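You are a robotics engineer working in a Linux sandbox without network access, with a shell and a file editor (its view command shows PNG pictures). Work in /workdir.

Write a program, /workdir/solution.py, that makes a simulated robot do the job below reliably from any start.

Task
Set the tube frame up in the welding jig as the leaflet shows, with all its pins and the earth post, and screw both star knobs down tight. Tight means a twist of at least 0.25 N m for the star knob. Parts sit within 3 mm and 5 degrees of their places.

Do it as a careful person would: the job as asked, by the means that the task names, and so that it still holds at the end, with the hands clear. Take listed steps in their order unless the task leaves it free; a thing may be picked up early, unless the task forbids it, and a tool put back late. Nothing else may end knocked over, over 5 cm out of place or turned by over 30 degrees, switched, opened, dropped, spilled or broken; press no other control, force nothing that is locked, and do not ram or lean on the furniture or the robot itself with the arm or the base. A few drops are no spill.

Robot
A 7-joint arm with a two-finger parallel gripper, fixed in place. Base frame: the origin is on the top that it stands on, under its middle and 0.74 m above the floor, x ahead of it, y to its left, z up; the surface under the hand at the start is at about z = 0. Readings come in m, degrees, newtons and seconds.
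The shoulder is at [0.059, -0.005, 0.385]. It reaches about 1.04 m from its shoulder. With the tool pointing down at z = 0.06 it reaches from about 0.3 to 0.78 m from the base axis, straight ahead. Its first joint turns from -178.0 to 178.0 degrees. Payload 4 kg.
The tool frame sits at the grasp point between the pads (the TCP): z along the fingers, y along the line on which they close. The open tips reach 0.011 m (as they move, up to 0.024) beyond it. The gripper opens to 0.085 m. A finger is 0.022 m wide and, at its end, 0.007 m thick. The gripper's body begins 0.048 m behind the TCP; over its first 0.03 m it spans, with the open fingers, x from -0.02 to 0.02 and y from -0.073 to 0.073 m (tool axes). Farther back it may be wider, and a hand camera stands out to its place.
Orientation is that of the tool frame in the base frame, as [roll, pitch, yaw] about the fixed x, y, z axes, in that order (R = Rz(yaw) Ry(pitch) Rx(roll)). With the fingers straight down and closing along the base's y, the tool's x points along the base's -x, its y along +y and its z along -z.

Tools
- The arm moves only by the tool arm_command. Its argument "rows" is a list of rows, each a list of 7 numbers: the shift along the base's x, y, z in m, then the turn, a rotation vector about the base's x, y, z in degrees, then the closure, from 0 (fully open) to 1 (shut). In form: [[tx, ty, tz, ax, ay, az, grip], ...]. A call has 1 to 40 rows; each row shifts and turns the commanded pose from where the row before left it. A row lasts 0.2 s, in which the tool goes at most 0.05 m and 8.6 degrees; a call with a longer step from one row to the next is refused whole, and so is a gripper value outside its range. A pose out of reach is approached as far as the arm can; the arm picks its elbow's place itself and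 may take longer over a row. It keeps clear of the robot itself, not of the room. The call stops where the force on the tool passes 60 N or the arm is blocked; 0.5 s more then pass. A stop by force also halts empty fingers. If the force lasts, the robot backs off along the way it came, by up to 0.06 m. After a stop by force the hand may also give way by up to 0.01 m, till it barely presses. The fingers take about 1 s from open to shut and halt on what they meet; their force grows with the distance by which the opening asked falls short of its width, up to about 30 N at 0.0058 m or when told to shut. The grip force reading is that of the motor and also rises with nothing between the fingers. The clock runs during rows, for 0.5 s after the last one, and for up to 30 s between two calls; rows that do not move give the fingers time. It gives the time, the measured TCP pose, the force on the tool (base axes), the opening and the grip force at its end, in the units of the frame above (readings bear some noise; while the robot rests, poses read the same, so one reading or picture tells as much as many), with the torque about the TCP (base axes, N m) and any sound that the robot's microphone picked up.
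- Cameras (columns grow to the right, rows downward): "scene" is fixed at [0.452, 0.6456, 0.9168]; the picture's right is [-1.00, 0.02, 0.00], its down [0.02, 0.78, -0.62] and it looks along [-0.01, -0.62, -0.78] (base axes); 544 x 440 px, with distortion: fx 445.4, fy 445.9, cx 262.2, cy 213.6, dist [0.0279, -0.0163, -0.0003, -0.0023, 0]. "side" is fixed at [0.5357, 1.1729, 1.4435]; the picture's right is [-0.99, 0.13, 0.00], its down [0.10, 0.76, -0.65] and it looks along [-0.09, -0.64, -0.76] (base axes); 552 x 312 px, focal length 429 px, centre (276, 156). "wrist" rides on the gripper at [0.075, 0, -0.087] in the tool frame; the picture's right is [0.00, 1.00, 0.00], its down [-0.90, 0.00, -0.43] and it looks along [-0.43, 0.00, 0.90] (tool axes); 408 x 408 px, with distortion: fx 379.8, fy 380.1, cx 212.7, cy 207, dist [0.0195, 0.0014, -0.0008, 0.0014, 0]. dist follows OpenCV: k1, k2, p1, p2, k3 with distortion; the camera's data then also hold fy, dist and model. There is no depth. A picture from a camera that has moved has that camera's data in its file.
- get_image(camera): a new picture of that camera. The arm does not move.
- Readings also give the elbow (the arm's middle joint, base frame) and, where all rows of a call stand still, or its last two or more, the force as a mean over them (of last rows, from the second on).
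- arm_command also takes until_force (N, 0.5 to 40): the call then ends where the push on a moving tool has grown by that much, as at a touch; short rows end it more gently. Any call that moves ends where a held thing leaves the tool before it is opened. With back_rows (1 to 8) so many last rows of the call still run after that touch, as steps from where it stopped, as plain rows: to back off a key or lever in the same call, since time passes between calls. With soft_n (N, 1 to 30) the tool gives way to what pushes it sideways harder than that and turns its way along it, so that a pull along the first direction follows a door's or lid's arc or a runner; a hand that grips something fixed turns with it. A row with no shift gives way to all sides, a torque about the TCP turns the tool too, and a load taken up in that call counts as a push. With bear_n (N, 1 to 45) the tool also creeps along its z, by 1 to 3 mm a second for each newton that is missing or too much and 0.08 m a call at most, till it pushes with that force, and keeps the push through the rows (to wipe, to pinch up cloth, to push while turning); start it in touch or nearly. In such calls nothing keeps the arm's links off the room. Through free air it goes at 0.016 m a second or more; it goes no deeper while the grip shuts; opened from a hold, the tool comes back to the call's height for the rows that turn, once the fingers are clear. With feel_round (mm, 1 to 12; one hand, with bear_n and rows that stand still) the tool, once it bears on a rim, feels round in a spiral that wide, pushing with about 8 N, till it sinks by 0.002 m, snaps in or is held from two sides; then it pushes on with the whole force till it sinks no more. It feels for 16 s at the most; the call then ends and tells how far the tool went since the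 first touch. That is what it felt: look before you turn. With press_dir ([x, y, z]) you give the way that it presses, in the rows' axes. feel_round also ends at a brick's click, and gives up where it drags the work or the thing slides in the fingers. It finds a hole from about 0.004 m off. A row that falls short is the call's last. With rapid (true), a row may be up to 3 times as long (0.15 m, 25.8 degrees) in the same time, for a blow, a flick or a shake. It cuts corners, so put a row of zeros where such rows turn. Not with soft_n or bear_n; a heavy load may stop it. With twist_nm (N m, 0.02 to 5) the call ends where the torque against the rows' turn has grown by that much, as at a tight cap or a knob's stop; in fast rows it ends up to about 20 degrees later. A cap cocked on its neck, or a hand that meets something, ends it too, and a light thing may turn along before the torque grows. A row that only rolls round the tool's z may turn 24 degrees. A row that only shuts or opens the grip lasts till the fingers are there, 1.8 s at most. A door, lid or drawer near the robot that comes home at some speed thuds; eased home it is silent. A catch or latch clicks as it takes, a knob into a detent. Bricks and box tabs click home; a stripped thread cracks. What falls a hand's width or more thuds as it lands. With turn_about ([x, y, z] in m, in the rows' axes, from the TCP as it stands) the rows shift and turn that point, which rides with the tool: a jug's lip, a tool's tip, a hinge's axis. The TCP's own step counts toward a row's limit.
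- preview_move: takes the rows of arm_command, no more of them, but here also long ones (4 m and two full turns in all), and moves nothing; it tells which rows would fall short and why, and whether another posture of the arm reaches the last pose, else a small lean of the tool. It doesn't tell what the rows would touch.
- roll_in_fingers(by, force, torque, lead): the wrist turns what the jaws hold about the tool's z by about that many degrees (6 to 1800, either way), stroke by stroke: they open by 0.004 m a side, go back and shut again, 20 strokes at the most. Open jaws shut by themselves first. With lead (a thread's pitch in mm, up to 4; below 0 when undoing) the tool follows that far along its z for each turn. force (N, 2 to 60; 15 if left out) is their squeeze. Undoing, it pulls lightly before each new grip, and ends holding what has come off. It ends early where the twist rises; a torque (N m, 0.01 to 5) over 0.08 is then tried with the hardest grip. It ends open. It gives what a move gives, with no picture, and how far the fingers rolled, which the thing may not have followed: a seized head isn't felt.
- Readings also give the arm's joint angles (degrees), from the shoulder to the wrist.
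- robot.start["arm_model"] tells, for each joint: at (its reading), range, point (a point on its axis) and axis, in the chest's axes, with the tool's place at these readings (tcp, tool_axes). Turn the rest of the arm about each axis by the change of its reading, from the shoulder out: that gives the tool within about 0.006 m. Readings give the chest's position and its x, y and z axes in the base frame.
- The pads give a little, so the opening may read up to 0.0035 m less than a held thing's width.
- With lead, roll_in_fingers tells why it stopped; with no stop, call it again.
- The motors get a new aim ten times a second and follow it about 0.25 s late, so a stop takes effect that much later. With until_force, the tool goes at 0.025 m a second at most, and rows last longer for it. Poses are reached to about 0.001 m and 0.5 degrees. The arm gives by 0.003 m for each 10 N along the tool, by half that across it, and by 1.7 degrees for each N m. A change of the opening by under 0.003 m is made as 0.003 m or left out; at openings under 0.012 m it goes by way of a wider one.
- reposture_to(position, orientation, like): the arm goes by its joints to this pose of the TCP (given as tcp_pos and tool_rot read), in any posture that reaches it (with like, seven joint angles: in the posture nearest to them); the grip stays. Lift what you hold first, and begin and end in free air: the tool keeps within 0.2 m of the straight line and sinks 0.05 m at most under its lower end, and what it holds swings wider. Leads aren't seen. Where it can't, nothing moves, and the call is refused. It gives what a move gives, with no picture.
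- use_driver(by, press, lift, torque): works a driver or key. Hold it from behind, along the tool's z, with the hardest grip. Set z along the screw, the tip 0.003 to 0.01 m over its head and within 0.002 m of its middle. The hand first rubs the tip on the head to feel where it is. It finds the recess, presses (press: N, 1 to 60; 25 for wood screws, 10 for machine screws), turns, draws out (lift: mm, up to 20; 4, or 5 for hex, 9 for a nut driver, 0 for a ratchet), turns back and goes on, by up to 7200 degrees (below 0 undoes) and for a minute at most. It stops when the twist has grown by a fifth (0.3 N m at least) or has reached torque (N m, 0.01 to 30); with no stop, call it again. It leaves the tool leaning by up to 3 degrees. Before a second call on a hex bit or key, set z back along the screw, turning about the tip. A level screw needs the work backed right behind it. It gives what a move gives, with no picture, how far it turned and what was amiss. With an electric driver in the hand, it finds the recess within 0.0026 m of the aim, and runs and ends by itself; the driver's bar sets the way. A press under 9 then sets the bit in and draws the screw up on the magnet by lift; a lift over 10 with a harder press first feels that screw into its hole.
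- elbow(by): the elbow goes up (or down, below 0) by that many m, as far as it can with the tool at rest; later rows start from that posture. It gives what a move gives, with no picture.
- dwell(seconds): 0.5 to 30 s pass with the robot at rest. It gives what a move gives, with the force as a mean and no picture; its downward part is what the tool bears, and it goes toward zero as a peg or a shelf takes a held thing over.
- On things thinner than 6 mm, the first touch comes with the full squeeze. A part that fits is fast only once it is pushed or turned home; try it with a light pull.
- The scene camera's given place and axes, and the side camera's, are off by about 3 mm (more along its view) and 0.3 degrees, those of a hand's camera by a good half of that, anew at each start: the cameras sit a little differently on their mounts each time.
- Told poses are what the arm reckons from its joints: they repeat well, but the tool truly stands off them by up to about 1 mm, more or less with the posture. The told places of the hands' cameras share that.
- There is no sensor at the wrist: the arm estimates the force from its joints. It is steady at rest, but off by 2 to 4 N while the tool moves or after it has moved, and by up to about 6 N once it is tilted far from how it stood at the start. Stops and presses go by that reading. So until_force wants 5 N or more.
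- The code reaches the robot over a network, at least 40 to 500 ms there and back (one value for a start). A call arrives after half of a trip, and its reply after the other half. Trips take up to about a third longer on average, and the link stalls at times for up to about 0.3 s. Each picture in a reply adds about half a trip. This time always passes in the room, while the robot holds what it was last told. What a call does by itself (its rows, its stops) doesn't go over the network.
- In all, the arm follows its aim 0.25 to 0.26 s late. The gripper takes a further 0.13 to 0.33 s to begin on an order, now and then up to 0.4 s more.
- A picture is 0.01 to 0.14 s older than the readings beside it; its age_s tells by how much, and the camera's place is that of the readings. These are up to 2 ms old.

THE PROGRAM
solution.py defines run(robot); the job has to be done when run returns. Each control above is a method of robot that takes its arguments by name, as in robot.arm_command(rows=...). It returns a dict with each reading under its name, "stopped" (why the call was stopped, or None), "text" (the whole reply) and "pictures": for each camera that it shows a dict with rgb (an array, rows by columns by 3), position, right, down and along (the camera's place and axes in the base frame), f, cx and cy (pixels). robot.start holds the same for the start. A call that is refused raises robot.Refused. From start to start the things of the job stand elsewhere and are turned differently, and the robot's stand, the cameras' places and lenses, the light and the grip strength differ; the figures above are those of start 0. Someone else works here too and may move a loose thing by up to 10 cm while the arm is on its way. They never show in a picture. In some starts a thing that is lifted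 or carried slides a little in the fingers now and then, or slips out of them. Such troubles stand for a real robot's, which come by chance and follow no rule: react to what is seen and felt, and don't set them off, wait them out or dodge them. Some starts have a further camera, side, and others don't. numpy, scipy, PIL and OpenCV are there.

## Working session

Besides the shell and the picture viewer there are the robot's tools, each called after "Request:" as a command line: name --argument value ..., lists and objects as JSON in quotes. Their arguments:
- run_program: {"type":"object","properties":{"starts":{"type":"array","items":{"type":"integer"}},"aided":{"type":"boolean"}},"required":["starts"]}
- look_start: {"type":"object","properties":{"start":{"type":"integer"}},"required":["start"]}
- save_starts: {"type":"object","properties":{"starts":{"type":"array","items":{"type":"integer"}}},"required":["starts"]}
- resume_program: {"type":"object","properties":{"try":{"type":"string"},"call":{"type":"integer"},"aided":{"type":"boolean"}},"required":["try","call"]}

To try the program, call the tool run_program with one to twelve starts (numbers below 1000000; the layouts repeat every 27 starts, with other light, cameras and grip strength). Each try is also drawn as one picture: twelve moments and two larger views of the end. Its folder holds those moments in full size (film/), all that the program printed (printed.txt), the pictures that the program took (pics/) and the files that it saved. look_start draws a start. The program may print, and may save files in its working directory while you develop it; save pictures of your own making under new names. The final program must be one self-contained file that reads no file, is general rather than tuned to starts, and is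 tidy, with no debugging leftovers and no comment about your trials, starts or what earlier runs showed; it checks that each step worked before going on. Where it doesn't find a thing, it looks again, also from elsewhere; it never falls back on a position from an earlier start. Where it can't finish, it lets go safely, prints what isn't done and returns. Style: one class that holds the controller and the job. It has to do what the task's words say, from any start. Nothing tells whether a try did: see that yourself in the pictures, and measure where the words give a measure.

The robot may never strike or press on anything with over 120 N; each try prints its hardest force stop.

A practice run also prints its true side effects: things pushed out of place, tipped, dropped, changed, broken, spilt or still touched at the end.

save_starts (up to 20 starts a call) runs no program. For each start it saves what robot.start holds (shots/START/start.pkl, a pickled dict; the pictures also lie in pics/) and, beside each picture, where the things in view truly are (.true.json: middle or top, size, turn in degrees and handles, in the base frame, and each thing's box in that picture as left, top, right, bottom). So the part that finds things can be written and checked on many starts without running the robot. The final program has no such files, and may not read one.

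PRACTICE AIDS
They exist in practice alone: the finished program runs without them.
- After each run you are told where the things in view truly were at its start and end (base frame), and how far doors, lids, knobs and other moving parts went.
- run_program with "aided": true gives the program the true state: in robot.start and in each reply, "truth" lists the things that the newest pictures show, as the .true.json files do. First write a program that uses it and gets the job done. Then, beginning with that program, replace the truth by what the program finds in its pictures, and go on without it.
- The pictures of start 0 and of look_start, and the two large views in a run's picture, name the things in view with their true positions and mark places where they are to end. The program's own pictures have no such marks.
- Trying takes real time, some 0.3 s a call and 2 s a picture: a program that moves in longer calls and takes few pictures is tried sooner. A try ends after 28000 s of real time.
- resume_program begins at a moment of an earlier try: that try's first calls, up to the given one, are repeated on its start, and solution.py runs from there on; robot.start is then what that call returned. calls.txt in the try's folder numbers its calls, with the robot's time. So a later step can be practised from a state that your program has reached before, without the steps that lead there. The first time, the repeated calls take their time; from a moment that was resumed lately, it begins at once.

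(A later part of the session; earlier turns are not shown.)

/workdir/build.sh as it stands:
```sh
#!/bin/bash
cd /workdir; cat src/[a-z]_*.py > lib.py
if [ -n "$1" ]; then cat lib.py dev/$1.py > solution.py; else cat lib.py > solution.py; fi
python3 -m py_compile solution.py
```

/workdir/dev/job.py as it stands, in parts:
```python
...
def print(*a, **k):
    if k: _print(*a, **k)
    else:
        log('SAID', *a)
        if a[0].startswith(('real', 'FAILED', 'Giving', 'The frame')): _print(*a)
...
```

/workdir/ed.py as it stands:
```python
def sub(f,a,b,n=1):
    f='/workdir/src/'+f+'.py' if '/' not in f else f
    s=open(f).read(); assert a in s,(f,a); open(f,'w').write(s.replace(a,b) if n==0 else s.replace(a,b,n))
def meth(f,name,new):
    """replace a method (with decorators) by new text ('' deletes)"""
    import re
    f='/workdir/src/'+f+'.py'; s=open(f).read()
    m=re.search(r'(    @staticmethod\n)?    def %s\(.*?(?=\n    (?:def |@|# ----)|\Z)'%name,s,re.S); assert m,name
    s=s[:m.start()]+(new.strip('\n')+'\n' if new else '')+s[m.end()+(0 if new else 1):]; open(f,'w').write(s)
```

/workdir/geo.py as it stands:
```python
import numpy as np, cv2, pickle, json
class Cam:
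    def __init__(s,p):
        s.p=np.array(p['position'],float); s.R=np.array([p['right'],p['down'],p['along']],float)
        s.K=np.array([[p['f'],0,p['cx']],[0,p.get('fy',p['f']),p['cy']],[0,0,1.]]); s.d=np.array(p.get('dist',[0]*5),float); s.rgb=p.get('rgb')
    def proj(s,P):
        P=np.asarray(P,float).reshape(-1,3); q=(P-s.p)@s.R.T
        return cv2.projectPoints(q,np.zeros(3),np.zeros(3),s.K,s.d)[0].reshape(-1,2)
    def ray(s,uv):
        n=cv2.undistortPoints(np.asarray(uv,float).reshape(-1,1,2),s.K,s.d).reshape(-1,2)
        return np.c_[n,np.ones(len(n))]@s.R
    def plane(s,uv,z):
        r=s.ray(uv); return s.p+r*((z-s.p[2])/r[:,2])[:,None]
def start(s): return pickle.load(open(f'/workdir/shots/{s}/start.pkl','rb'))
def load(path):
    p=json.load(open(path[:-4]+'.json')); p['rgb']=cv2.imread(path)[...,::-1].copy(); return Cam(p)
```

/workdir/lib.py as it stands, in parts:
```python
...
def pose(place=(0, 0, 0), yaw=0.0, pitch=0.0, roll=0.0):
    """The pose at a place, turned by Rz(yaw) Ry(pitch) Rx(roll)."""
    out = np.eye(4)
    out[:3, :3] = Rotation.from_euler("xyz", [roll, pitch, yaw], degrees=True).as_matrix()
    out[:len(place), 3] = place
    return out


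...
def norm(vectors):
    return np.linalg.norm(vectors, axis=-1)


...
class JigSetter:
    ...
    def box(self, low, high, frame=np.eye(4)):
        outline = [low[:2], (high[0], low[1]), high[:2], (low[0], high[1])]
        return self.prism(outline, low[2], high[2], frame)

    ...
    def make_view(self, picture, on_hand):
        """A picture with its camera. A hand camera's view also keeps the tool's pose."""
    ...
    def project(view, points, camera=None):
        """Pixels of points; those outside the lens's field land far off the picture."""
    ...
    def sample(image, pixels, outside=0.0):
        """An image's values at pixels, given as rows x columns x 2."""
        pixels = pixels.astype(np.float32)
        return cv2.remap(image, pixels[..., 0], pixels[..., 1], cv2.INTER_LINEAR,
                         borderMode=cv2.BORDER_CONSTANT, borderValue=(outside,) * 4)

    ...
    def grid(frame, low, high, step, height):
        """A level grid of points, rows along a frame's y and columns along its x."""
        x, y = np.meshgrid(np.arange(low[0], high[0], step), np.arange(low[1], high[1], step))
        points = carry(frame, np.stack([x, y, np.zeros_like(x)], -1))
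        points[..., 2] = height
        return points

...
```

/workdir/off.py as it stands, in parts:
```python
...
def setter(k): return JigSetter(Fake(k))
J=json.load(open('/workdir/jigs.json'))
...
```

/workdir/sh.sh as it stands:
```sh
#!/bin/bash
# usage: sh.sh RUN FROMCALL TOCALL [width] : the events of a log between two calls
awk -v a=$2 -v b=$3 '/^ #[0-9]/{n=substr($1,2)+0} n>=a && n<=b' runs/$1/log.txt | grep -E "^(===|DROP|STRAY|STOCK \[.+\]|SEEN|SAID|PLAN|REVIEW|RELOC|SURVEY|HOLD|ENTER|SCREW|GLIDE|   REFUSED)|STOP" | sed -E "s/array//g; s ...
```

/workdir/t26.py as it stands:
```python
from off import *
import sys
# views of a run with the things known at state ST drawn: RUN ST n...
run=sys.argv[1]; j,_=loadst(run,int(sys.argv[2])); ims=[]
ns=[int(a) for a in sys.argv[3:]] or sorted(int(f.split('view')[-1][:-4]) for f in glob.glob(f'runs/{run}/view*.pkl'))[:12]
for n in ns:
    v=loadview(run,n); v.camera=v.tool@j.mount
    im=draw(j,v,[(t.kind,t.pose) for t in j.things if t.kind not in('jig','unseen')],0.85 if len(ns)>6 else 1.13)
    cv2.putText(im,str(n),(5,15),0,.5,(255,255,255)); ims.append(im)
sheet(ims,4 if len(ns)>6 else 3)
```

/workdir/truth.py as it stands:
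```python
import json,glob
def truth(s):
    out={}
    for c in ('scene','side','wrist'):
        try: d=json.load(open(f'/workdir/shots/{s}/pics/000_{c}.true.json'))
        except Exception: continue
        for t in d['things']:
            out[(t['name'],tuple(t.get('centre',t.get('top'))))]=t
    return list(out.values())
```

Request:
save_starts --starts '[120,121,122,123,124,125,126,127,128,129,130,131,132,133,134,135,136,137,138,139]'

```text
shots/120: start.pkl, pics/000_scene.true.json, pics/000_wrist.true.json, pics/000_side.true.json
shots/121: start.pkl, pics/000_scene.true.json, pics/000_wrist.true.json, pics/000_side.true.json
shots/122: start.pkl, pics/000_scene.true.json, pics/000_wrist.true.json, pics/000_side.true.json
shots/123: start.pkl, pics/000_scene.true.json, pics/000_wrist.true.json, pics/000_side.true.json
shots/124: start.pkl, pics/000_scene.true.json, pics/000_wrist.true.json, pics/000_side.true.json
shots/125: start.pkl, pics/000_scene.true.json, pics/000_wrist.true.json, pics/000_side.true.json
shots/126: start.pkl, pics/000_scene.true.json, pics/000_wrist.true.json, pics/000_side.true.json
shots/127: start.pkl, pics/000_scene.true.json, pics/000_wrist.true.json, pics/000_side.true.json
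shots/128: start.pkl, pics/000_scene.true.json, pics/000_wrist.true.json, pics/000_side.true.json
shots/129: start.pkl, pics/000_scene.true.json, pics/000_wrist.true.json, pics/000_side.true.json
shots/130: start.pkl, pics/000_scene.true.json, pics/000_wrist.true.json, pics/000_side.true.json
shots/131: start.pkl, pics/000_scene.true.json, pics/000_wrist.true.json, pics/000_side.true.json
shots/132: start.pkl, pics/000_scene.true.json, pics/000_wrist.true.json, pics/000_side.true.json
shots/133: start.pkl, pics/000_scene.true.json, pics/000_wrist.true.json, pics/000_side.true.json
shots/134: start.pkl, pics/000_scene.true.json, pics/000_wrist.true.json, pics/000_side.true.json
shots/135: start.pkl, pics/000_scene.true.json, pics/000_wrist.true.json, pics/000_side.true.json
shots/136: start.pkl, pics/000_scene.true.json, pics/000_wrist.true.json, pics/000_side.true.json
shots/137: start.pkl, pics/000_scene.true.json, pics/000_wrist.true.json, pics/000_side.true.json
shots/138: start.pkl, pics/000_scene.true.json, pics/000_wrist.true.json, pics/000_side.true.json
shots/139: start.pkl, pics/000_scene.true.json, pics/000_wrist.true.json, pics/000_side.true.json
```

Request:
save_starts --starts '[140,141,142,143,144,145,146,147,148,149,150,151,152,153,154,155,156,157,158,159]'

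```text
shots/140: start.pkl, pics/000_scene.true.json, pics/000_wrist.true.json, pics/000_side.true.json
shots/141: start.pkl, pics/000_scene.true.json, pics/000_wrist.true.json, pics/000_side.true.json
shots/142: start.pkl, pics/000_scene.true.json, pics/000_wrist.true.json, pics/000_side.true.json
shots/143: start.pkl, pics/000_scene.true.json, pics/000_wrist.true.json, pics/000_side.true.json
shots/144: start.pkl, pics/000_scene.true.json, pics/000_wrist.true.json, pics/000_side.true.json
shots/145: start.pkl, pics/000_scene.true.json, pics/000_wrist.true.json, pics/000_side.true.json
shots/146: start.pkl, pics/000_scene.true.json, pics/000_wrist.true.json, pics/000_side.true.json
shots/147: start.pkl, pics/000_scene.true.json, pics/000_wrist.true.json, pics/000_side.true.json
shots/148: start.pkl, pics/000_scene.true.json, pics/000_wrist.true.json, pics/000_side.true.json
shots/149: start.pkl, pics/000_scene.true.json, pics/000_wrist.true.json, pics/000_side.true.json
shots/150: start.pkl, pics/000_scene.true.json, pics/000_wrist.true.json, pics/000_side.true.json
shots/151: start.pkl, pics/000_scene.true.json, pics/000_wrist.true.json, pics/000_side.true.json
shots/152: start.pkl, pics/000_scene.true.json, pics/000_wrist.true.json, pics/000_side.true.json
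shots/153: start.pkl, pics/000_scene.true.json, pics/000_wrist.true.json, pics/000_side.true.json
shots/154: start.pkl, pics/000_scene.true.json, pics/000_wrist.true.json, pics/000_side.true.json
shots/155: start.pkl, pics/000_scene.true.json, pics/000_wrist.true.json, pics/000_side.true.json
shots/156: start.pkl, pics/000_scene.true.json, pics/000_wrist.true.json, pics/000_side.true.json
shots/157: start.pkl, pics/000_scene.true.json, pics/000_wrist.true.json, pics/000_side.true.json
shots/158: start.pkl, pics/000_scene.true.json, pics/000_wrist.true.json, pics/000_side.true.json
shots/159: start.pkl, pics/000_scene.true.json, pics/000_wrist.true.json, pics/000_side.true.json
```

```bash
cd /workdir && cat > /tmp/e5.py <<'EOF'
import sys; sys.path.insert(0,'/workdir')
from ed import *
meth('d_view','find_table','''
    def find_table(self, views):
        """The table top as a solid, squared to the jig: all that has the colour of the wood round the jig."""
        step, low = 0.005, np.array([-1.1, -0.9])
        points = self.grid(self.jig.pose, low, -low, step, 0.0)
        near = norm(points - self.jig.pose[:3, 3]) < 0.33
        wood = np.zeros(near.shape, np.uint8)
        for view in views:
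            tints = self.sample(self.tints(view), self.project(view, points))[..., :2]
            warm = near & (tints[..., 0] < -0.18)
            if warm.sum() > 400:
                wood |= (np.abs(tints - np.median(tints[warm], 0)) < (0.15, 0.07)).all(-1)
        wood = cv2.morphologyEx(wood, cv2.MORPH_OPEN, np.ones((5, 5)))
        labels = cv2.connectedComponents(cv2.dilate(wood | near, np.ones((17, 17))))[1]
        rows, columns = np.nonzero(near | wood & (labels == labels[near][0]))
        first, last = np.percentile(np.c_[columns, rows], (0.3, 99.7), axis=0) * step + low
        return self.box((*first, -1), (*last, 2), self.jig.pose)
''')
EOF
python3 /tmp/e5.py; ./build.sh; cat > t44.py <<'EOF'
from off import *
import os
R=[]
for s in sorted(map(int,os.listdir('shots'))):
    j=setter(s); x,y,t=J[str(s%27)]; j.jig=Record(kind='jig',pose=pose((x,y,0.04),t))
    sc=j.make_view(j.robot.start['pictures']['scene'],False)
    e=((j.find_table([sc])@j.jig.pose)[2:6,3]*-1000).round(); R.append(e)
    if (np.abs(e-(415,640,455,640))>35).any(): print(s,s%27,e)
print(np.percentile(R,[0,5,50,95,100],axis=0))
EOF
python3 t44.py
```

```text
[[405. 615. 435. 605.]
 [410. 625. 440. 630.]
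 [415. 645. 455. 640.]
 [425. 660. 465. 660.]
 [430. 665. 470. 665.]]
```

```bash
cd /workdir && grep -n "=== .* seat 6" runs/027_start28/log.txt | head -1; ./sh.sh 027_start28 190 420 190 | awk '/seat 6/{on=1} on' | head -70
```

```text
400:=== ADVANCE seat 6 pin [-100.    0.] call 222
=== ADVANCE seat 6 pin [-100. 0.] call 222
PLAN 3.3s (pin, lying, ([243.83, 428.51, 11.91]), spot, cost 6.7, tilt, -17, 73, open 42, hand, ([-27.09, -0. , 25.59]), 1)
RELOC 0.1s True pin lying [243.52 428.95 11.91] yaw 90.0 like 0.47
SAID pin: no clear way to the place
=== RECOVER seat 6 pin [-100. 0.] call 229
HOLD [-0.29 -0.08 0.48 0. 0.13 0. ] like 0.53
STOCK [bar upright jig[-217. 82. -34.] roll -0 pitch -0 s1.59 | true off [-1. -0. -0.] tilt 0, knob upright jig[-300. -141. -27.] roll -0 pitch -0 s1.55 | true off None tilt None, pin lying 
REVIEW 5.1s missing {}
=== ADVANCE seat 6 pin [-100. 0.] call 252
PLAN 1.2s (pin, upright, ([ 78.59, 659.26, -0.09]), seat, cost 1.0, tilt, 0, 0, open 42, hand, ([ 0. , -0. , 44.41]), 1)
RELOC 0.0s True pin upright [ 79.79 659.06 -0.09] yaw 88.4 like 0.38
DROP mid pin [-384. -58. 95.]
SAID pin: it has slipped
=== RECOVER seat 6 pin [-100. 0.] call 263
STOCK [knob upright jig[-300. -140. -27.] roll 0 pitch -0 s1.55 | true off None tilt None, pin lying jig[-375. -277. -28.] roll 0 pitch -0 s1.25 | true off [ 2. -1. -0.] tilt 90]
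REVIEW 5.9s missing {pin: 1}
SEEN False unfelt pin [-100. 0.] [ 3.01 4.34 -0. ] 0.54 
STRAY 0.6s [273, 275] None
STOCK [pin upright jig[-360. -14. -14.] roll -0 pitch 0 s0.98 | true off [ 17. -29. -11.] tilt 90]
=== ADVANCE seat 6 pin [-100. 0.] call 277
PLAN 3.4s (pin, upright, ([254.95, 509.15, 5.91]), seat, cost 2.1, tilt, 0, 0, open 42, hand, ([ 0. , -0. , 44.41]), 1)
SAID pin: it is no longer where it was
=== RECOVER seat 6 pin [-100. 0.] call 280
STOCK [bar upright jig[-217. 82. -34.] roll -0 pitch -0 s1.61 | true off [-1. -1. -0.] tilt 0, knob upright jig[-299. -141. -27.] roll -0 pitch -0 s1.55 | true off None tilt None, post inver
REVIEW 8.5s missing {pin: 1}
SEEN False unfelt pin [-100. 0.] [ 3.49 4.52 -0. ] 0.55 
STRAY 0.5s [290, 292] None
STRAY 0.3s [294] None
STRAY 7.7s [296] pin upright jig[-590. -412. -21.] roll 0 pitch -0 s0.40 | true off [-134. 213. 7.] tilt 90
STRAY 8.5s [296] [] pin inverted jig[-595. -418. -21.] roll 2 pitch 1 s0.39 | true off [-140. 218. 7.] tilt 90
STRAY 0.3s [298] None
STRAY 7.1s [300] pin inverted jig[-641. 374. 2.] roll 15 pitch 28 s0.43 | true off [405. 253. 6.] tilt 90
STRAY 6.9s [300] [] pin lying jig[-642. 373. 1.] roll 23 pitch 5 s0.39 | true off [403. 254. 5.] tilt 90
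STRAY 0.3s [303] None
STRAY 6.5s [305] pin inverted jig[-99. 103. 42.] roll 4 pitch -2 s0.70 | true off [ 2. -1. 40.] tilt 0
STRAY 14.7s [305] [307, 309] pin upright jig[-97. 106. 40.] roll -0 pitch -1 s0.42 | true off [ 5. -3. 38.] tilt 0
STRAY 0.2s [311] None
STRAY 7.0s [314] pin lying jig[-216. -425. -30.] roll -32 pitch 2 s0.34 | true off [-146. -161. -2.] tilt 90
STRAY 7.9s [317] pin upright jig[-61. 135. -16.] roll 1 pitch 0 s0.52 | true off [ 34. -39. -18.] tilt 0
STRAY 18.5s [317] [319, 321] pin upright jig[-62. 135. -17.] roll 1 pitch -0 s0.49 | true off [ 34. -38. -19.] tilt 0
STRAY 8.9s [324] pin inverted jig[ -94. -415. -20.] roll -17 pitch -0 s0.34 | true off [-136. -283. 8.] tilt 90
STRAY 0.4s [326] None
STRAY 7.3s [328] pin inverted jig[-21. 137. -4.] roll 0 pitch 9 s0.33 | true off [ 36. -79. -6.] tilt 0
STRAY 0.2s [330] None
STRAY 0.2s [332] None
STRAY 0.2s [334] None
REVIEW 29.0s missing {pin: 1}
=== ADVANCE seat 6 pin [-100. 0.] call 380
SAID pin: found no way to grip it
=== RECOVER seat 6 pin [-100. 0.] call 380
STOCK [pin lying jig[-370. -281. -28.] roll -0 pitch -0 s1.25 | true off [-3. -7. -0.] tilt 90]
REVIEW 1.3s missing {pin: 1}
SEEN False unfelt pin [-100. 0.] [ 3.42 4.31 -0. ] 0.55 
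STRAY 0.7s [391, 393] None
STRAY 7.7s [396] pin lying jig[-237. -425. -30.] roll -23 pitch -4 s0.33 | true off [-146. -140. -2.] tilt 90
STRAY 7.8s [398] pin inverted jig[-129. -413. -18.] roll -9 pitch -3 s0.32 | true off [-134. -248. 10.] tilt 90
STRAY 6.6s [400] pin lying jig[-158. 101. 11.] roll 8 pitch -12 s0.40 | true off [-0. 58. 9.] tilt 0
STRAY 0.3s [402] None
STRAY 0.3s [404] None
STRAY 7.8s [406] pin upright jig[-588. -406. -21.] roll -2 pitch 11 s0.42 | true off [-128. 211. 7.] tilt 90
STRAY 7.7s [406] [] pin inverted jig[-591. -414. -19.] roll 6 pitch -21 s0.44 | true off [-136. 214. 9.] tilt 90
STOCK [pin upright jig[-360. -14. -15.] roll -0 pitch -0 s0.96 | true off [ 17. -28. -11.] tilt 90]
=== ADVANCE seat 6 pin [-100. 0.] call 408
PLAN 3.1s (pin, upright, ([255.04, 509.75, 5.91]), seat, cost 2.1, tilt, 0, 0, open 42, hand, ([ 0. , -0. , 44.41]), 1)
RELOC 0.1s True pin upright [255.04 509.75 5.91] yaw 0.0 like 0.15
SAID pin: the fingers did not get hold of it
=== RECOVER seat 6 pin [-100. 0.] call 414
```

```bash
cd /workdir && python3 t26.py 027_start28 277 $(awk '/^ #[0-9]+ image/{n=substr($1,2)+0; if(n>263&&n<298) print n}' runs/027_start28/log.txt | sed -n '1p;2p;5p;6p;11p;12p'); awk '/call 222$/,/call 229$/' runs/027_start28/log.txt | grep -v "^      e" | cut -c1-200 | tail -8
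```

```text
 #225 image
RELOC 0.1s True pin lying [243.52 428.95  11.91] yaw 90.0 like 0.47
 #226 t616 arm_com {'d': [0.4, -6.9, -23.9, 0.0, 0.0, -0.9, 0.51]} -> [245.6 479.8  85.5] [180.   17.1  88.4] F [1.1 0.1 1.2] gap 42.0 Tz 0.02   
 #227 t619 arm_com {'until_force': 8, 'd': [-0.5, -17.5, -57.4, 0.0, 0.0, 0.0, 0.51]} -> [244.3 462.1  27.9] [180.   17.1  88.4] F [-0.6  0.9 -0.3] gap 42.0 Tz -0.01   
 #228 t621 arm_com {'d': [0.0, 0.0, 0.0, 0.0, 0.0, 0.0, 1.0]} -> [244.4 462.3  28.1] [180.   17.1  88.4] F [-0.5  1.   0.1] gap 23.9 Tz 0.00   
 #229 t623 arm_com {'d': [0.0, 0.0, 85.0, 0.0, 0.0, 0.0, 1.0]} -> [244.5 462.4 113. ] [180.   17.1  88.4] F [-1.1  0.6 -0.5] gap 23.9 Tz -0.15   
SAID pin: no clear way to the place
=== RECOVER seat 6 pin [-100.    0.] call 229
```

View /workdir/v/a.png

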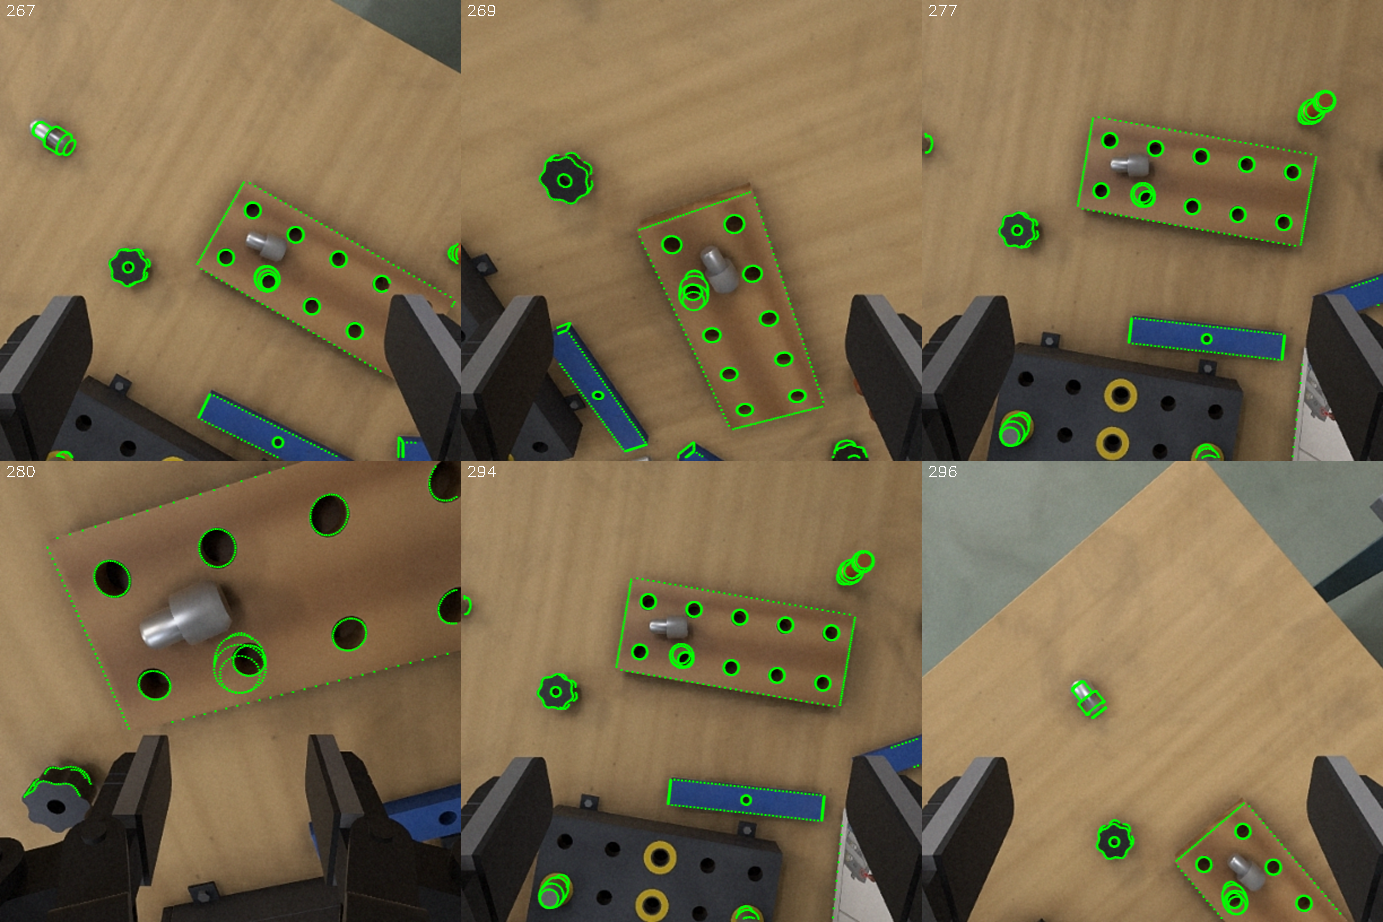

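```bash
cd /workdir && ./sh.sh 027_start32 0 2000 170 | awk '/seat 13/{on=1} on' | grep -v "^HOLD\|^REVIEW" | awk '/seat 14/{off=1} /seat 16/{off=0} !off' | head -64; ./sh.sh 027_start32 0 2000 170 | tail -5
```

```text
=== ADVANCE seat 13 cross [-75. 0.] call 525
PLAN 0.0s (cross, upright, ([ 505.44, -346.26, 0.01]), seat, cost 0.3, tilt, 0, 0, open 43, hand, ([-28. , -0. , 31.34]), 1)
RELOC 0.0s True cross upright [ 505.56 -346.55 0.01] yaw 79.5 like 0.63
DROP hover cross [-75. 28. 114.]
SAID cross: it has slipped
=== RECOVER seat 13 cross [-75. 0.] call 537
STOCK [bar upright jig[-147. 160. -34.] roll 0 pitch -0 s1.63 | true off [-1. 0. 0.] tilt 0]
SEEN False unfelt cross [-75. 0.] [-0.06 6.78 0.69] 0.45 
STRAY 3.8s [547, 549] cross upright jig[-70. -1. 26.] roll -2 pitch 10 s0.84 | true off [-0. -2. -1.] tilt 134
STRAY 5.8s [547, 549] [551, 553] cross upright jig[-76. -2. 18.] roll 5 pitch 2 s0.77 | true off [-1. 4. -9.] tilt 134
=== ADVANCE seat 13 cross [-75. 0.] call 553
PLAN 0.9s (cross, upright, ([318.46, 174.91, 45.11]), seat, cost 1.4, tilt, 2, 0, open 33, hand, ([-42. , -0. , 31.34]), 1)
SAID cross: it is no longer where it was
=== RECOVER seat 13 cross [-75. 0.] call 556
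STOCK [bar upright jig[-147. 160. -34.] roll 0 pitch -0 s1.63 | true off [-0. 0. 0.] tilt 0]
SEEN False unfelt cross [-75. 0.] [-1.78 5.81 0.67] 0.42 
STRAY 3.9s [567, 569] cross upright jig[-69. -2. 25.] roll 23 pitch -8 s0.84 | true off [-1. -3. -2.] tilt 134
STRAY 7.5s [567, 569] [571, 573] cross upright jig[-71. -1. 26.] roll 2 pitch -9 s0.77 | true off [-0. -1. -1.] tilt 134
=== ADVANCE seat 13 cross [-75. 0.] call 573
PLAN 0.1s (cross, upright, ([320.67, 171.63, 53.22]), seat, cost 0.6, tilt, 9, 0, open 43, hand, ([-42. , -0. , 31.34]), 1)
SAID cross: it is no longer where it was
=== RECOVER seat 13 cross [-75. 0.] call 576
STOCK [bar upright jig[-147. 160. -34.] roll 0 pitch -0 s1.63 | true off [-1. -0. 0.] tilt 0]
SEEN False unfelt cross [-75. 0.] [-1.74 6.32 0.77] 0.42 
STRAY 4.4s [587, 589] cross upright jig[-70. -1. 27.] roll 2 pitch -11 s0.82 | true off [-0. -2. -0.] tilt 134
STRAY 6.3s [587, 589] [591, 593] cross upright jig[-75. -3. 17.] roll -4 pitch -4 s0.77 | true off [ -2. 4. -10.] tilt 134
=== ADVANCE seat 13 cross [-75. 0.] call 593
PLAN 0.9s (cross, upright, ([317.85, 174.85, 44.72]), seat, cost 1.4, tilt, 4, 0, open 33, hand, ([-42. , -0. , 31.34]), 1)
SAID cross: it is no longer where it was
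=== RECOVER seat 13 cross [-75. 0.] call 596
STOCK [bar upright jig[-147. 160. -34.] roll 0 pitch 0 s1.62 | true off [-0. -0. 0.] tilt 0]
SEEN False unfelt cross [-75. 0.] [0.19 5.65 0.77] 0.44 
STRAY 4.4s [607, 609] cross upright jig[-68. -2. 25.] roll 16 pitch -8 s0.82 | true off [-1. -4. -2.] tilt 134
STRAY 6.3s [607, 609] [611, 613] cross upright jig[-76. -2. 17.] roll -4 pitch -2 s0.76 | true off [ -1. 4. -10.] tilt 134
=== ADVANCE seat 13 cross [-75. 0.] call 613
PLAN 0.8s (cross, upright, ([318.29, 175.04, 44.78]), seat, cost 1.4, tilt, -2, 0, open 37, hand, ([-28. , -0. , 31.34]), 1)
RELOC 0.0s True cross upright [318.29 175.04 44.78] yaw 1.2 like 0.36
SAID cross: it sits askew between the fingers
=== RECOVER seat 13 cross [-75. 0.] call 620
 REFUSED reposture_to it found no way there; nothing moved [-39.25024255364701, 37.65896407389596, 19.77488655272461, 133.5487859069135, 118.51751973931437, -30.125132956
GLIDE True [-89. 50. -50. 132. 57. 25. 136.] [-39. 38. 20. 134. 119. -30. 76.]
 #630 t1862 arm_com {until_force: 8, d: [4.3, -3.1, -44.8, 10.9, 13.6, 4.7, 1.0]}  F [ 1.1 0.4 -0.9] gap 32.0 Tz -0.01 STOP stopped in row 10: the force on the tool chang
STOCK [bar upright jig[-271. -23. -34.] roll 0 pitch -0 s1.63 | true off [-1. 0. 0.] tilt 0, knob upright jig[-168. -281. -27.] roll 0 pitch 0 s1.55 | true off None tilt 
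SEEN True unfelt cross [75. 0.] [-1.63 -0.42 0.09] 0.76 
SEEN True unfelt short [-125. 0.] [ 0.79 0.65 -0.29] 0.74 
SEEN True unfelt long [ 0. -75.] [-0.63 1.14 0.2 ] 0.66 
SEEN True unfelt long [ 0. 75.] [2.99 0.16 0. ] 0.76 
SEEN True unfelt short [125. 0.] [ 2.08 1.49 -0.1 ] 0.68 
=== ADVANCE seat 13 cross [-75. 0.] call 643
PLAN 0.0s (cross, upright, ([ 309.8 , -199.8 , 0.01]), seat, cost 0.3, tilt, 0, 0, open 43, hand, ([-28. , -0. , 31.34]), 1)
RELOC 0.0s True cross upright [ 308.99 -201.1 0.01] yaw 141.6 like 0.61
ENTER True
SEEN True felt cross [-75. 0.] [ 0.22 0.08 -0.04] 0.73 
SEEN True unfelt cross [75. 0.] [-1.32 -0.29 0. ] 0.76 
SEEN True unfelt short [-125. 0.] [ 1.12 0.68 -0.28] 0.75 
SEEN True unfelt long [ 0. -75.] [-0.97 0.91 0.01] 0.66 
SEEN True unfelt long [ 0. 75.] [ 2.56 0.74 -0.29] 0.78 
SEEN True unfelt short [125. 0.] [ 2.03 1.54 -0.05] 0.68 
=== ADVANCE seat 16 knob [50. 0.] call 729
PLAN 0.1s (knob, upright, ([ 38.43, 268.55, 0.01]), seat, cost 1.4, tilt, 0, 0, open 55, hand, ([ 0. , -0. , 34.21]), 1)
RELOC 0.2s True knob upright [ 40.1 268.35 0.01] yaw -48.6 like 0.56
DROP mid knob [-241. -230. 95.]
SAID knob: it has slipped
=== RECOVER seat 16 knob [50. 0.] call 740
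PLAN 0.0s (knob, upright, ([ 73.31, 327.97, 0.01]), seat, cost 0.9, tilt, 0, 0, open 55, hand, ([ 0. , -0. , 34.21]), 1)
RELOC 0.2s False knob upright [ 76.41 328.57 0.01] yaw -54.4 like 0.34
SAID Giving up: the knob did not get to its place.
SAID Not done: knob at [50. 0.] mm is not in place; knob at [-50. 0.] mm is not in place; post at [150. 100.] mm is not in place
SAID real 3940 calls 961
```

```bash
cd /workdir && wc -l src/*.py && cat build.sh res.sh && cat dev/job.py
```

```text
   219 src/a_head.py
   294 src/b_body.py
    88 src/c_move.py
   239 src/d_view.py
   183 src/e_fit.py
   425 src/f_find.py
   276 src/g_plan.py
   253 src/h_handle.py
    79 src/z_job.py
  2056 total
#!/bin/bash
cd /workdir; cat src/[a-z]_*.py > lib.py
if [ -n "$1" ]; then cat lib.py dev/$1.py > solution.py; else cat lib.py > solution.py; fi
python3 -m py_compile solution.py
#!/bin/bash
# usage: res.sh RUN CALL [UPTO [DROPS]] ; or res.sh none 0 [UPTO [DROPS]]
cd /workdir
if [ "$1" = none ]; then R=None; else R="('$1', $2)"; grep "===.* call $2\$" runs/$1/log.txt; fi
sed -i "s/^RESUME = .*/RESUME = $R/; s/^UPTO = .*/UPTO = ${3:-19}/; s/^DROPS = .*/DROPS = ${4:-0}/" dev/job.py
./build.sh job


import os, pickle, time, traceback, glob
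RESUME = None
UPTO = 19
DROPS = 1
np.set_printoptions(precision=2, suppress=True, linewidth=220)
LOG = open('log.txt', 'w')
def log(*a): print(*a, file=LOG, flush=True)
def tw(T): t = twist_of(T); return np.r_[t[:3] * 1000, np.degrees(t[3:])]
KEYS = ['stopped', 'text', 'time_s', 'tcp_pos', 'tool_rot', 'ft_force', 'ft_torque', 'finger_gap', 'gripper_force', 'joint angles', 'elbow', 'chest position', 'chest axes', 'pictures', 'arm_model', 'truth', 'mean force']
class Spy:
    def __init__(s, r): s.r = r; s.start = r.start; s.Refused = r.Refused; s.n = 0
    def __getattr__(s, name):
        def call(**k):
            try: o = getattr(s.r, name)(**k)
            except s.r.Refused as e: log('   REFUSED', name, str(e)[:150], k.get('like')); raise
            s.n += 1
            if name == 'get_image': log(' #%d image' % s.n); s.truth = o.get('truth'); return o
            a = {x: y for x, y in k.items() if x not in ('rows', 'position', 'orientation', 'like')}
            if 'rows' in k: r = np.array(k['rows']); a['d'] = np.r_[r[:, :3].sum(0) * 1000, r[:, 3:6].sum(0), r[-1, 6]].round(2).tolist()
            log(' #%d t%.0f' % (s.n, o['time_s']), name[:7], a, '->', np.array(o['tcp_pos']) * 1000, np.array(o['tool_rot']), 'F', np.array(o['ft_force']), 'gap %.1f' % (o['finger_gap'] * 1000),
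                'Tz %.2f' % o['ft_torque'][2], ('q %s' % np.round(o['joint angles']).astype(int)) if name[0] == 'r' or 'twist_nm' in k else '', 'STOP ' + o['stopped'] if o['stopped'] else '', {x: o[x] for x in o if x not in KEYS and not x.startswith(('joints allow', 'stopped in'))} or '',
                )
            return o
        return call
def wrapm(name, after):
    f = getattr(JigSetter, name, None)
    if f is None: return
    def g(self, *a, **k):
        pre = self.held.in_hand if self.held else None; t = time.process_time()
        r = f(self, *a, **k); after(self, a, r, pre, time.process_time() - t); return r
    setattr(JigSetter, name, g)
def tilt(T): return round(math.degrees(math.asin(np.clip(T[2, 0], -1, 1))))

def keep(self, a, v, pre, t):
    v.n = self.robot.n; v.run = os.path.basename(os.getcwd())
    w = Record(**{**vars(v), 'rgb': v.rgb.astype(np.uint8), 'slopes': None, 'classes': None, 'held': Record(**vars(self.held)) if self.held else None, 'things': pickle.loads(pickle.dumps(self.things)), 'truth': self.robot.truth})
    pickle.dump(w, open('view%03d.pkl' % self.robot.n, 'wb'))
wrapm('snap', keep)
wrapm('plan', lambda s, a, p, pre, t: log('PLAN %.1fs' % t, ('drag', p.thing.kind, p.slide) if p.slide is not None else (p.thing.kind, p.thing.attitude, p.thing.pose[:3, 3] * 1000, 'seat' if p.seat else 'spot', 'cost %.1f' % p.cost, 'tilt', tilt(p.tool), tilt(p.goal @ invert(p.in_hand)), 'open %.0f' % (p.opening * 1000), 'hand', p.in_hand[:3, 3] * 1000, len(p.lift))))
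wrapm('relocate', lambda s, a, r, pre, t: log('RELOC %.1fs' % t, r, a[0].kind, a[0].attitude, a[0].pose[:3, 3] * 1000, 'yaw %.1f like %.2f' % (bearing(a[0].pose[:, 0]), s.likeness(a[0].kind, a[0].pose, [a[1]], s.furniture())[0])))
wrapm('check_hold', lambda s, a, r, pre, t: log('HOLD', tw(pose((0, 0, -0.017)) @ s.held.in_hand @ invert(pre) @ pose((0, 0, 0.017))), 'like %.2f' % s.likeness(s.held.kind, a[0].tool @ s.held.in_hand, [a[0]], held=True)[0]))
wrapm('jig_in', lambda s, a, r, pre, t: log('JIG', tw(invert(a[0].tool) @ r @ invert(s.jig.pose) @ a[0].tool)))



NAME = {'pin': 'stop pin', 'post': 'earth', 'knob': 'knob', 'long': 'long', 'short': 'short', 'cross': 'cross', 'bar': 'clamp bar'}
def told(s, t):
    if t is None: return None
    c = carry(t.pose, (s.skin(t.kind).min(0) + s.skin(t.kind).max(0)) / 2)
    x = min([x for x in s.robot.truth or [] if NAME[t.kind] in x['name']], key=lambda x: norm(np.array(x['centre']) - c), default=None)
    b = Rotation.from_matrix(s.base_of(t)[:3, :3]).as_euler('xyz', degrees=True)
    return '%s %s jig%s roll %.0f pitch %.0f s%.2f | true off %s tilt %s' % (t.kind, t.attitude, (carry(invert(s.jig.pose), c) * 1000).round(), b[0], b[1], t.score, x and ((c - x['centre']) * 1000).round(), x and x.get('tilt'))
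SETTLE = JigSetter.settle
def seenlog(s, a, r, pre, t):
    T = s.things; s.things = [x for x in T if x.seat is not a[0]]
    seated = s.jig_in(a[1][0]) @ a[0].pose; seen = s.settle(a[0].kind, 'upright', seated, a[1]); o = tw(invert(seated) @ seen.pose); s.things = T
    log('SEEN', s.filled(a[0]), 'felt' if a[2] else 'unfelt', a[0].kind, a[0].pose[:2, 3] * 1000, o[[0, 1, 5]], '%.2f' % seen.score, 'ASTRAY' * any(x.astray for x in s.things))
wrapm('check_seat', seenlog)
wrapm('find_stray', lambda s, a, r, pre, t: log('STRAY %.1fs' % t, [v.n for v in a[1]], [v.n for v in a[2]] if len(a) > 2 else '', told(s, r)))
wrapm('take_stock', lambda s, a, r, pre, t: r and len(r) < 4 and log('STOCK', [told(s, x) for x in r if x.kind in NAME]))
wrapm('glide', lambda s, a, r, pre, t: log('GLIDE', r, np.round(s.reading['joint angles']), np.round(a[1])))
wrapm('screw', lambda s, a, r, pre, t: log('SCREW', r))
wrapm('enter', lambda s, a, r, pre, t: log('ENTER', r))
wrapm('review', lambda s, a, r, pre, t: log('REVIEW %.1fs' % t, 'missing', s.missing({**PARTS, 'rack': 1})))
wrapm('survey', lambda s, a, r, pre, t: log('SURVEY', [(t.kind, t.attitude[0], (t.pose[:2, 3] * 1000).round().tolist(), round(float(t.score), 2)) for t in s.things[1:]]))
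_print = print
def print(*a, **k):
    if k: _print(*a, **k)
    else:
        log('SAID', *a)
        if a[0].startswith(('real', 'FAILED', 'Giving', 'The frame')): _print(*a)
def aimlog(s, a, r, pre, t):
    log('      e', (s.tool[:3, 3] - a[0][-1][:3, 3]) * 1000, turn_between(a[0][-1], s.tool))
wrapm('command', aimlog)


class Saver(pickle.Pickler):
    def persistent_id(s, o):
        if isinstance(o, np.ndarray) and o.nbytes > 1e6: return s.big.get(id(o), 'none')
class Loader(pickle.Unpickler):
    def persistent_load(s, p):
        return None if p == 'none' else pickle.load(open('/workdir/runs/%s/view%03d.pkl' % p, 'rb')).rgb.astype(np.float32)
def all_views(j): return [v for v in j.stations + j.references]
def save(j, step, seat):
    with open('st%03d.pkl' % j.robot.n, 'wb') as f:
        p = Saver(f); p.big = {id(v.rgb): (v.run, v.n) for v in all_views(j)}
        p.dump(({k: v for k, v in vars(j).items() if k not in ('robot', 'known', 'picks')}, step, [x is seat for x in j.seats].index(True)))
def load(run, n):
    j = JigSetter.__new__(JigSetter); state, step, i = Loader(open('/workdir/runs/%s/st%03d.pkl' % (run, n), 'rb')).load()
    vars(j).update(state); j.known, j.picks = {}, {}
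    for v in all_views(j): v.slopes = v.classes = None
    return j, step, i
class Enough(BaseException): pass
def stepwrap(name):
    f = getattr(JigSetter, name)
    def g(self, seat):
        i = [x is seat for x in self.seats].index(True); save(self, name, seat)
        log('===', name.upper(), 'seat', i, seat.kind, seat.pose[:2, 3] * 1000, 'call', self.robot.n)
        if i >= UPTO: raise Enough
        return f(self, seat)
    setattr(JigSetter, name, g)
stepwrap('advance'); stepwrap('recover')

PUT = JigSetter.put
def dropping_put(self, plan):
    seat = plan.seat
    if DROPS and seat is not None and not getattr(seat, 'dropped', False):
        seat.dropped = True
        rng = np.random.default_rng([DROPS, int(abs(self.jig.pose[0, 3]) * 1e7), self.robot.n])
        if rng.uniform() < (0.3 if seat.kind == 'pin' and DROPS < 100 else 0.9):
            phase = rng.choice(['mid', 'hover', 'peek', 'lift'], p=[0.45, 0.3, 0.17, 0.08])
            over = shifted(plan.goal @ invert(self.held.in_hand), UP * HOVER)
            if phase == 'mid':
                way = [np.array(self.reading['joint angles'])] + self.route(over)
                u = rng.uniform(0.15, 0.95) * (len(way) - 1); q = way[int(u)] + (way[int(u) + 1] - way[int(u)]) * (u % 1)
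                self.travel(self.forward(q)[0][0])
            elif phase != 'lift':
                self.travel(over)
                self.line(shifted(over, -UP * (HOVER - PEEK) * (1 if phase == 'peek' else rng.uniform())))
            log('DROP', phase, seat.kind, (carry(invert(self.jig.pose), self.tool[:3, 3]) * 1000).round())
            self.held = None; self.set_gap(self.gap + 0.008); self.set_gap(0)
            raise Setback('it has slipped')
    return PUT(self, plan)
JigSetter.put = dropping_put


def run(robot):
    t0 = time.time(); spy = Spy(robot)
    try:
        if RESUME:
            j, step, i = load(*RESUME); j.robot = spy; spy.n = RESUME[1]; spy.truth = None
            for seat in j.seats: seat.moves = min(seat.moves, 2); seat.setbacks = seat.setbacks[-1:]
            j.survey = (lambda: j.recover(j.seats[i])) if step == 'recover' else (lambda: None)
        else:
            j = JigSetter(spy)
        j.run()
        save(j, 'end', j.seats[-1])
    except Enough:
        pass
    except Exception:
        log(traceback.format_exc()); print('FAILED', traceback.format_exc().splitlines()[-1])
    print('real', round(time.time() - t0), 'calls', spy.n)
```

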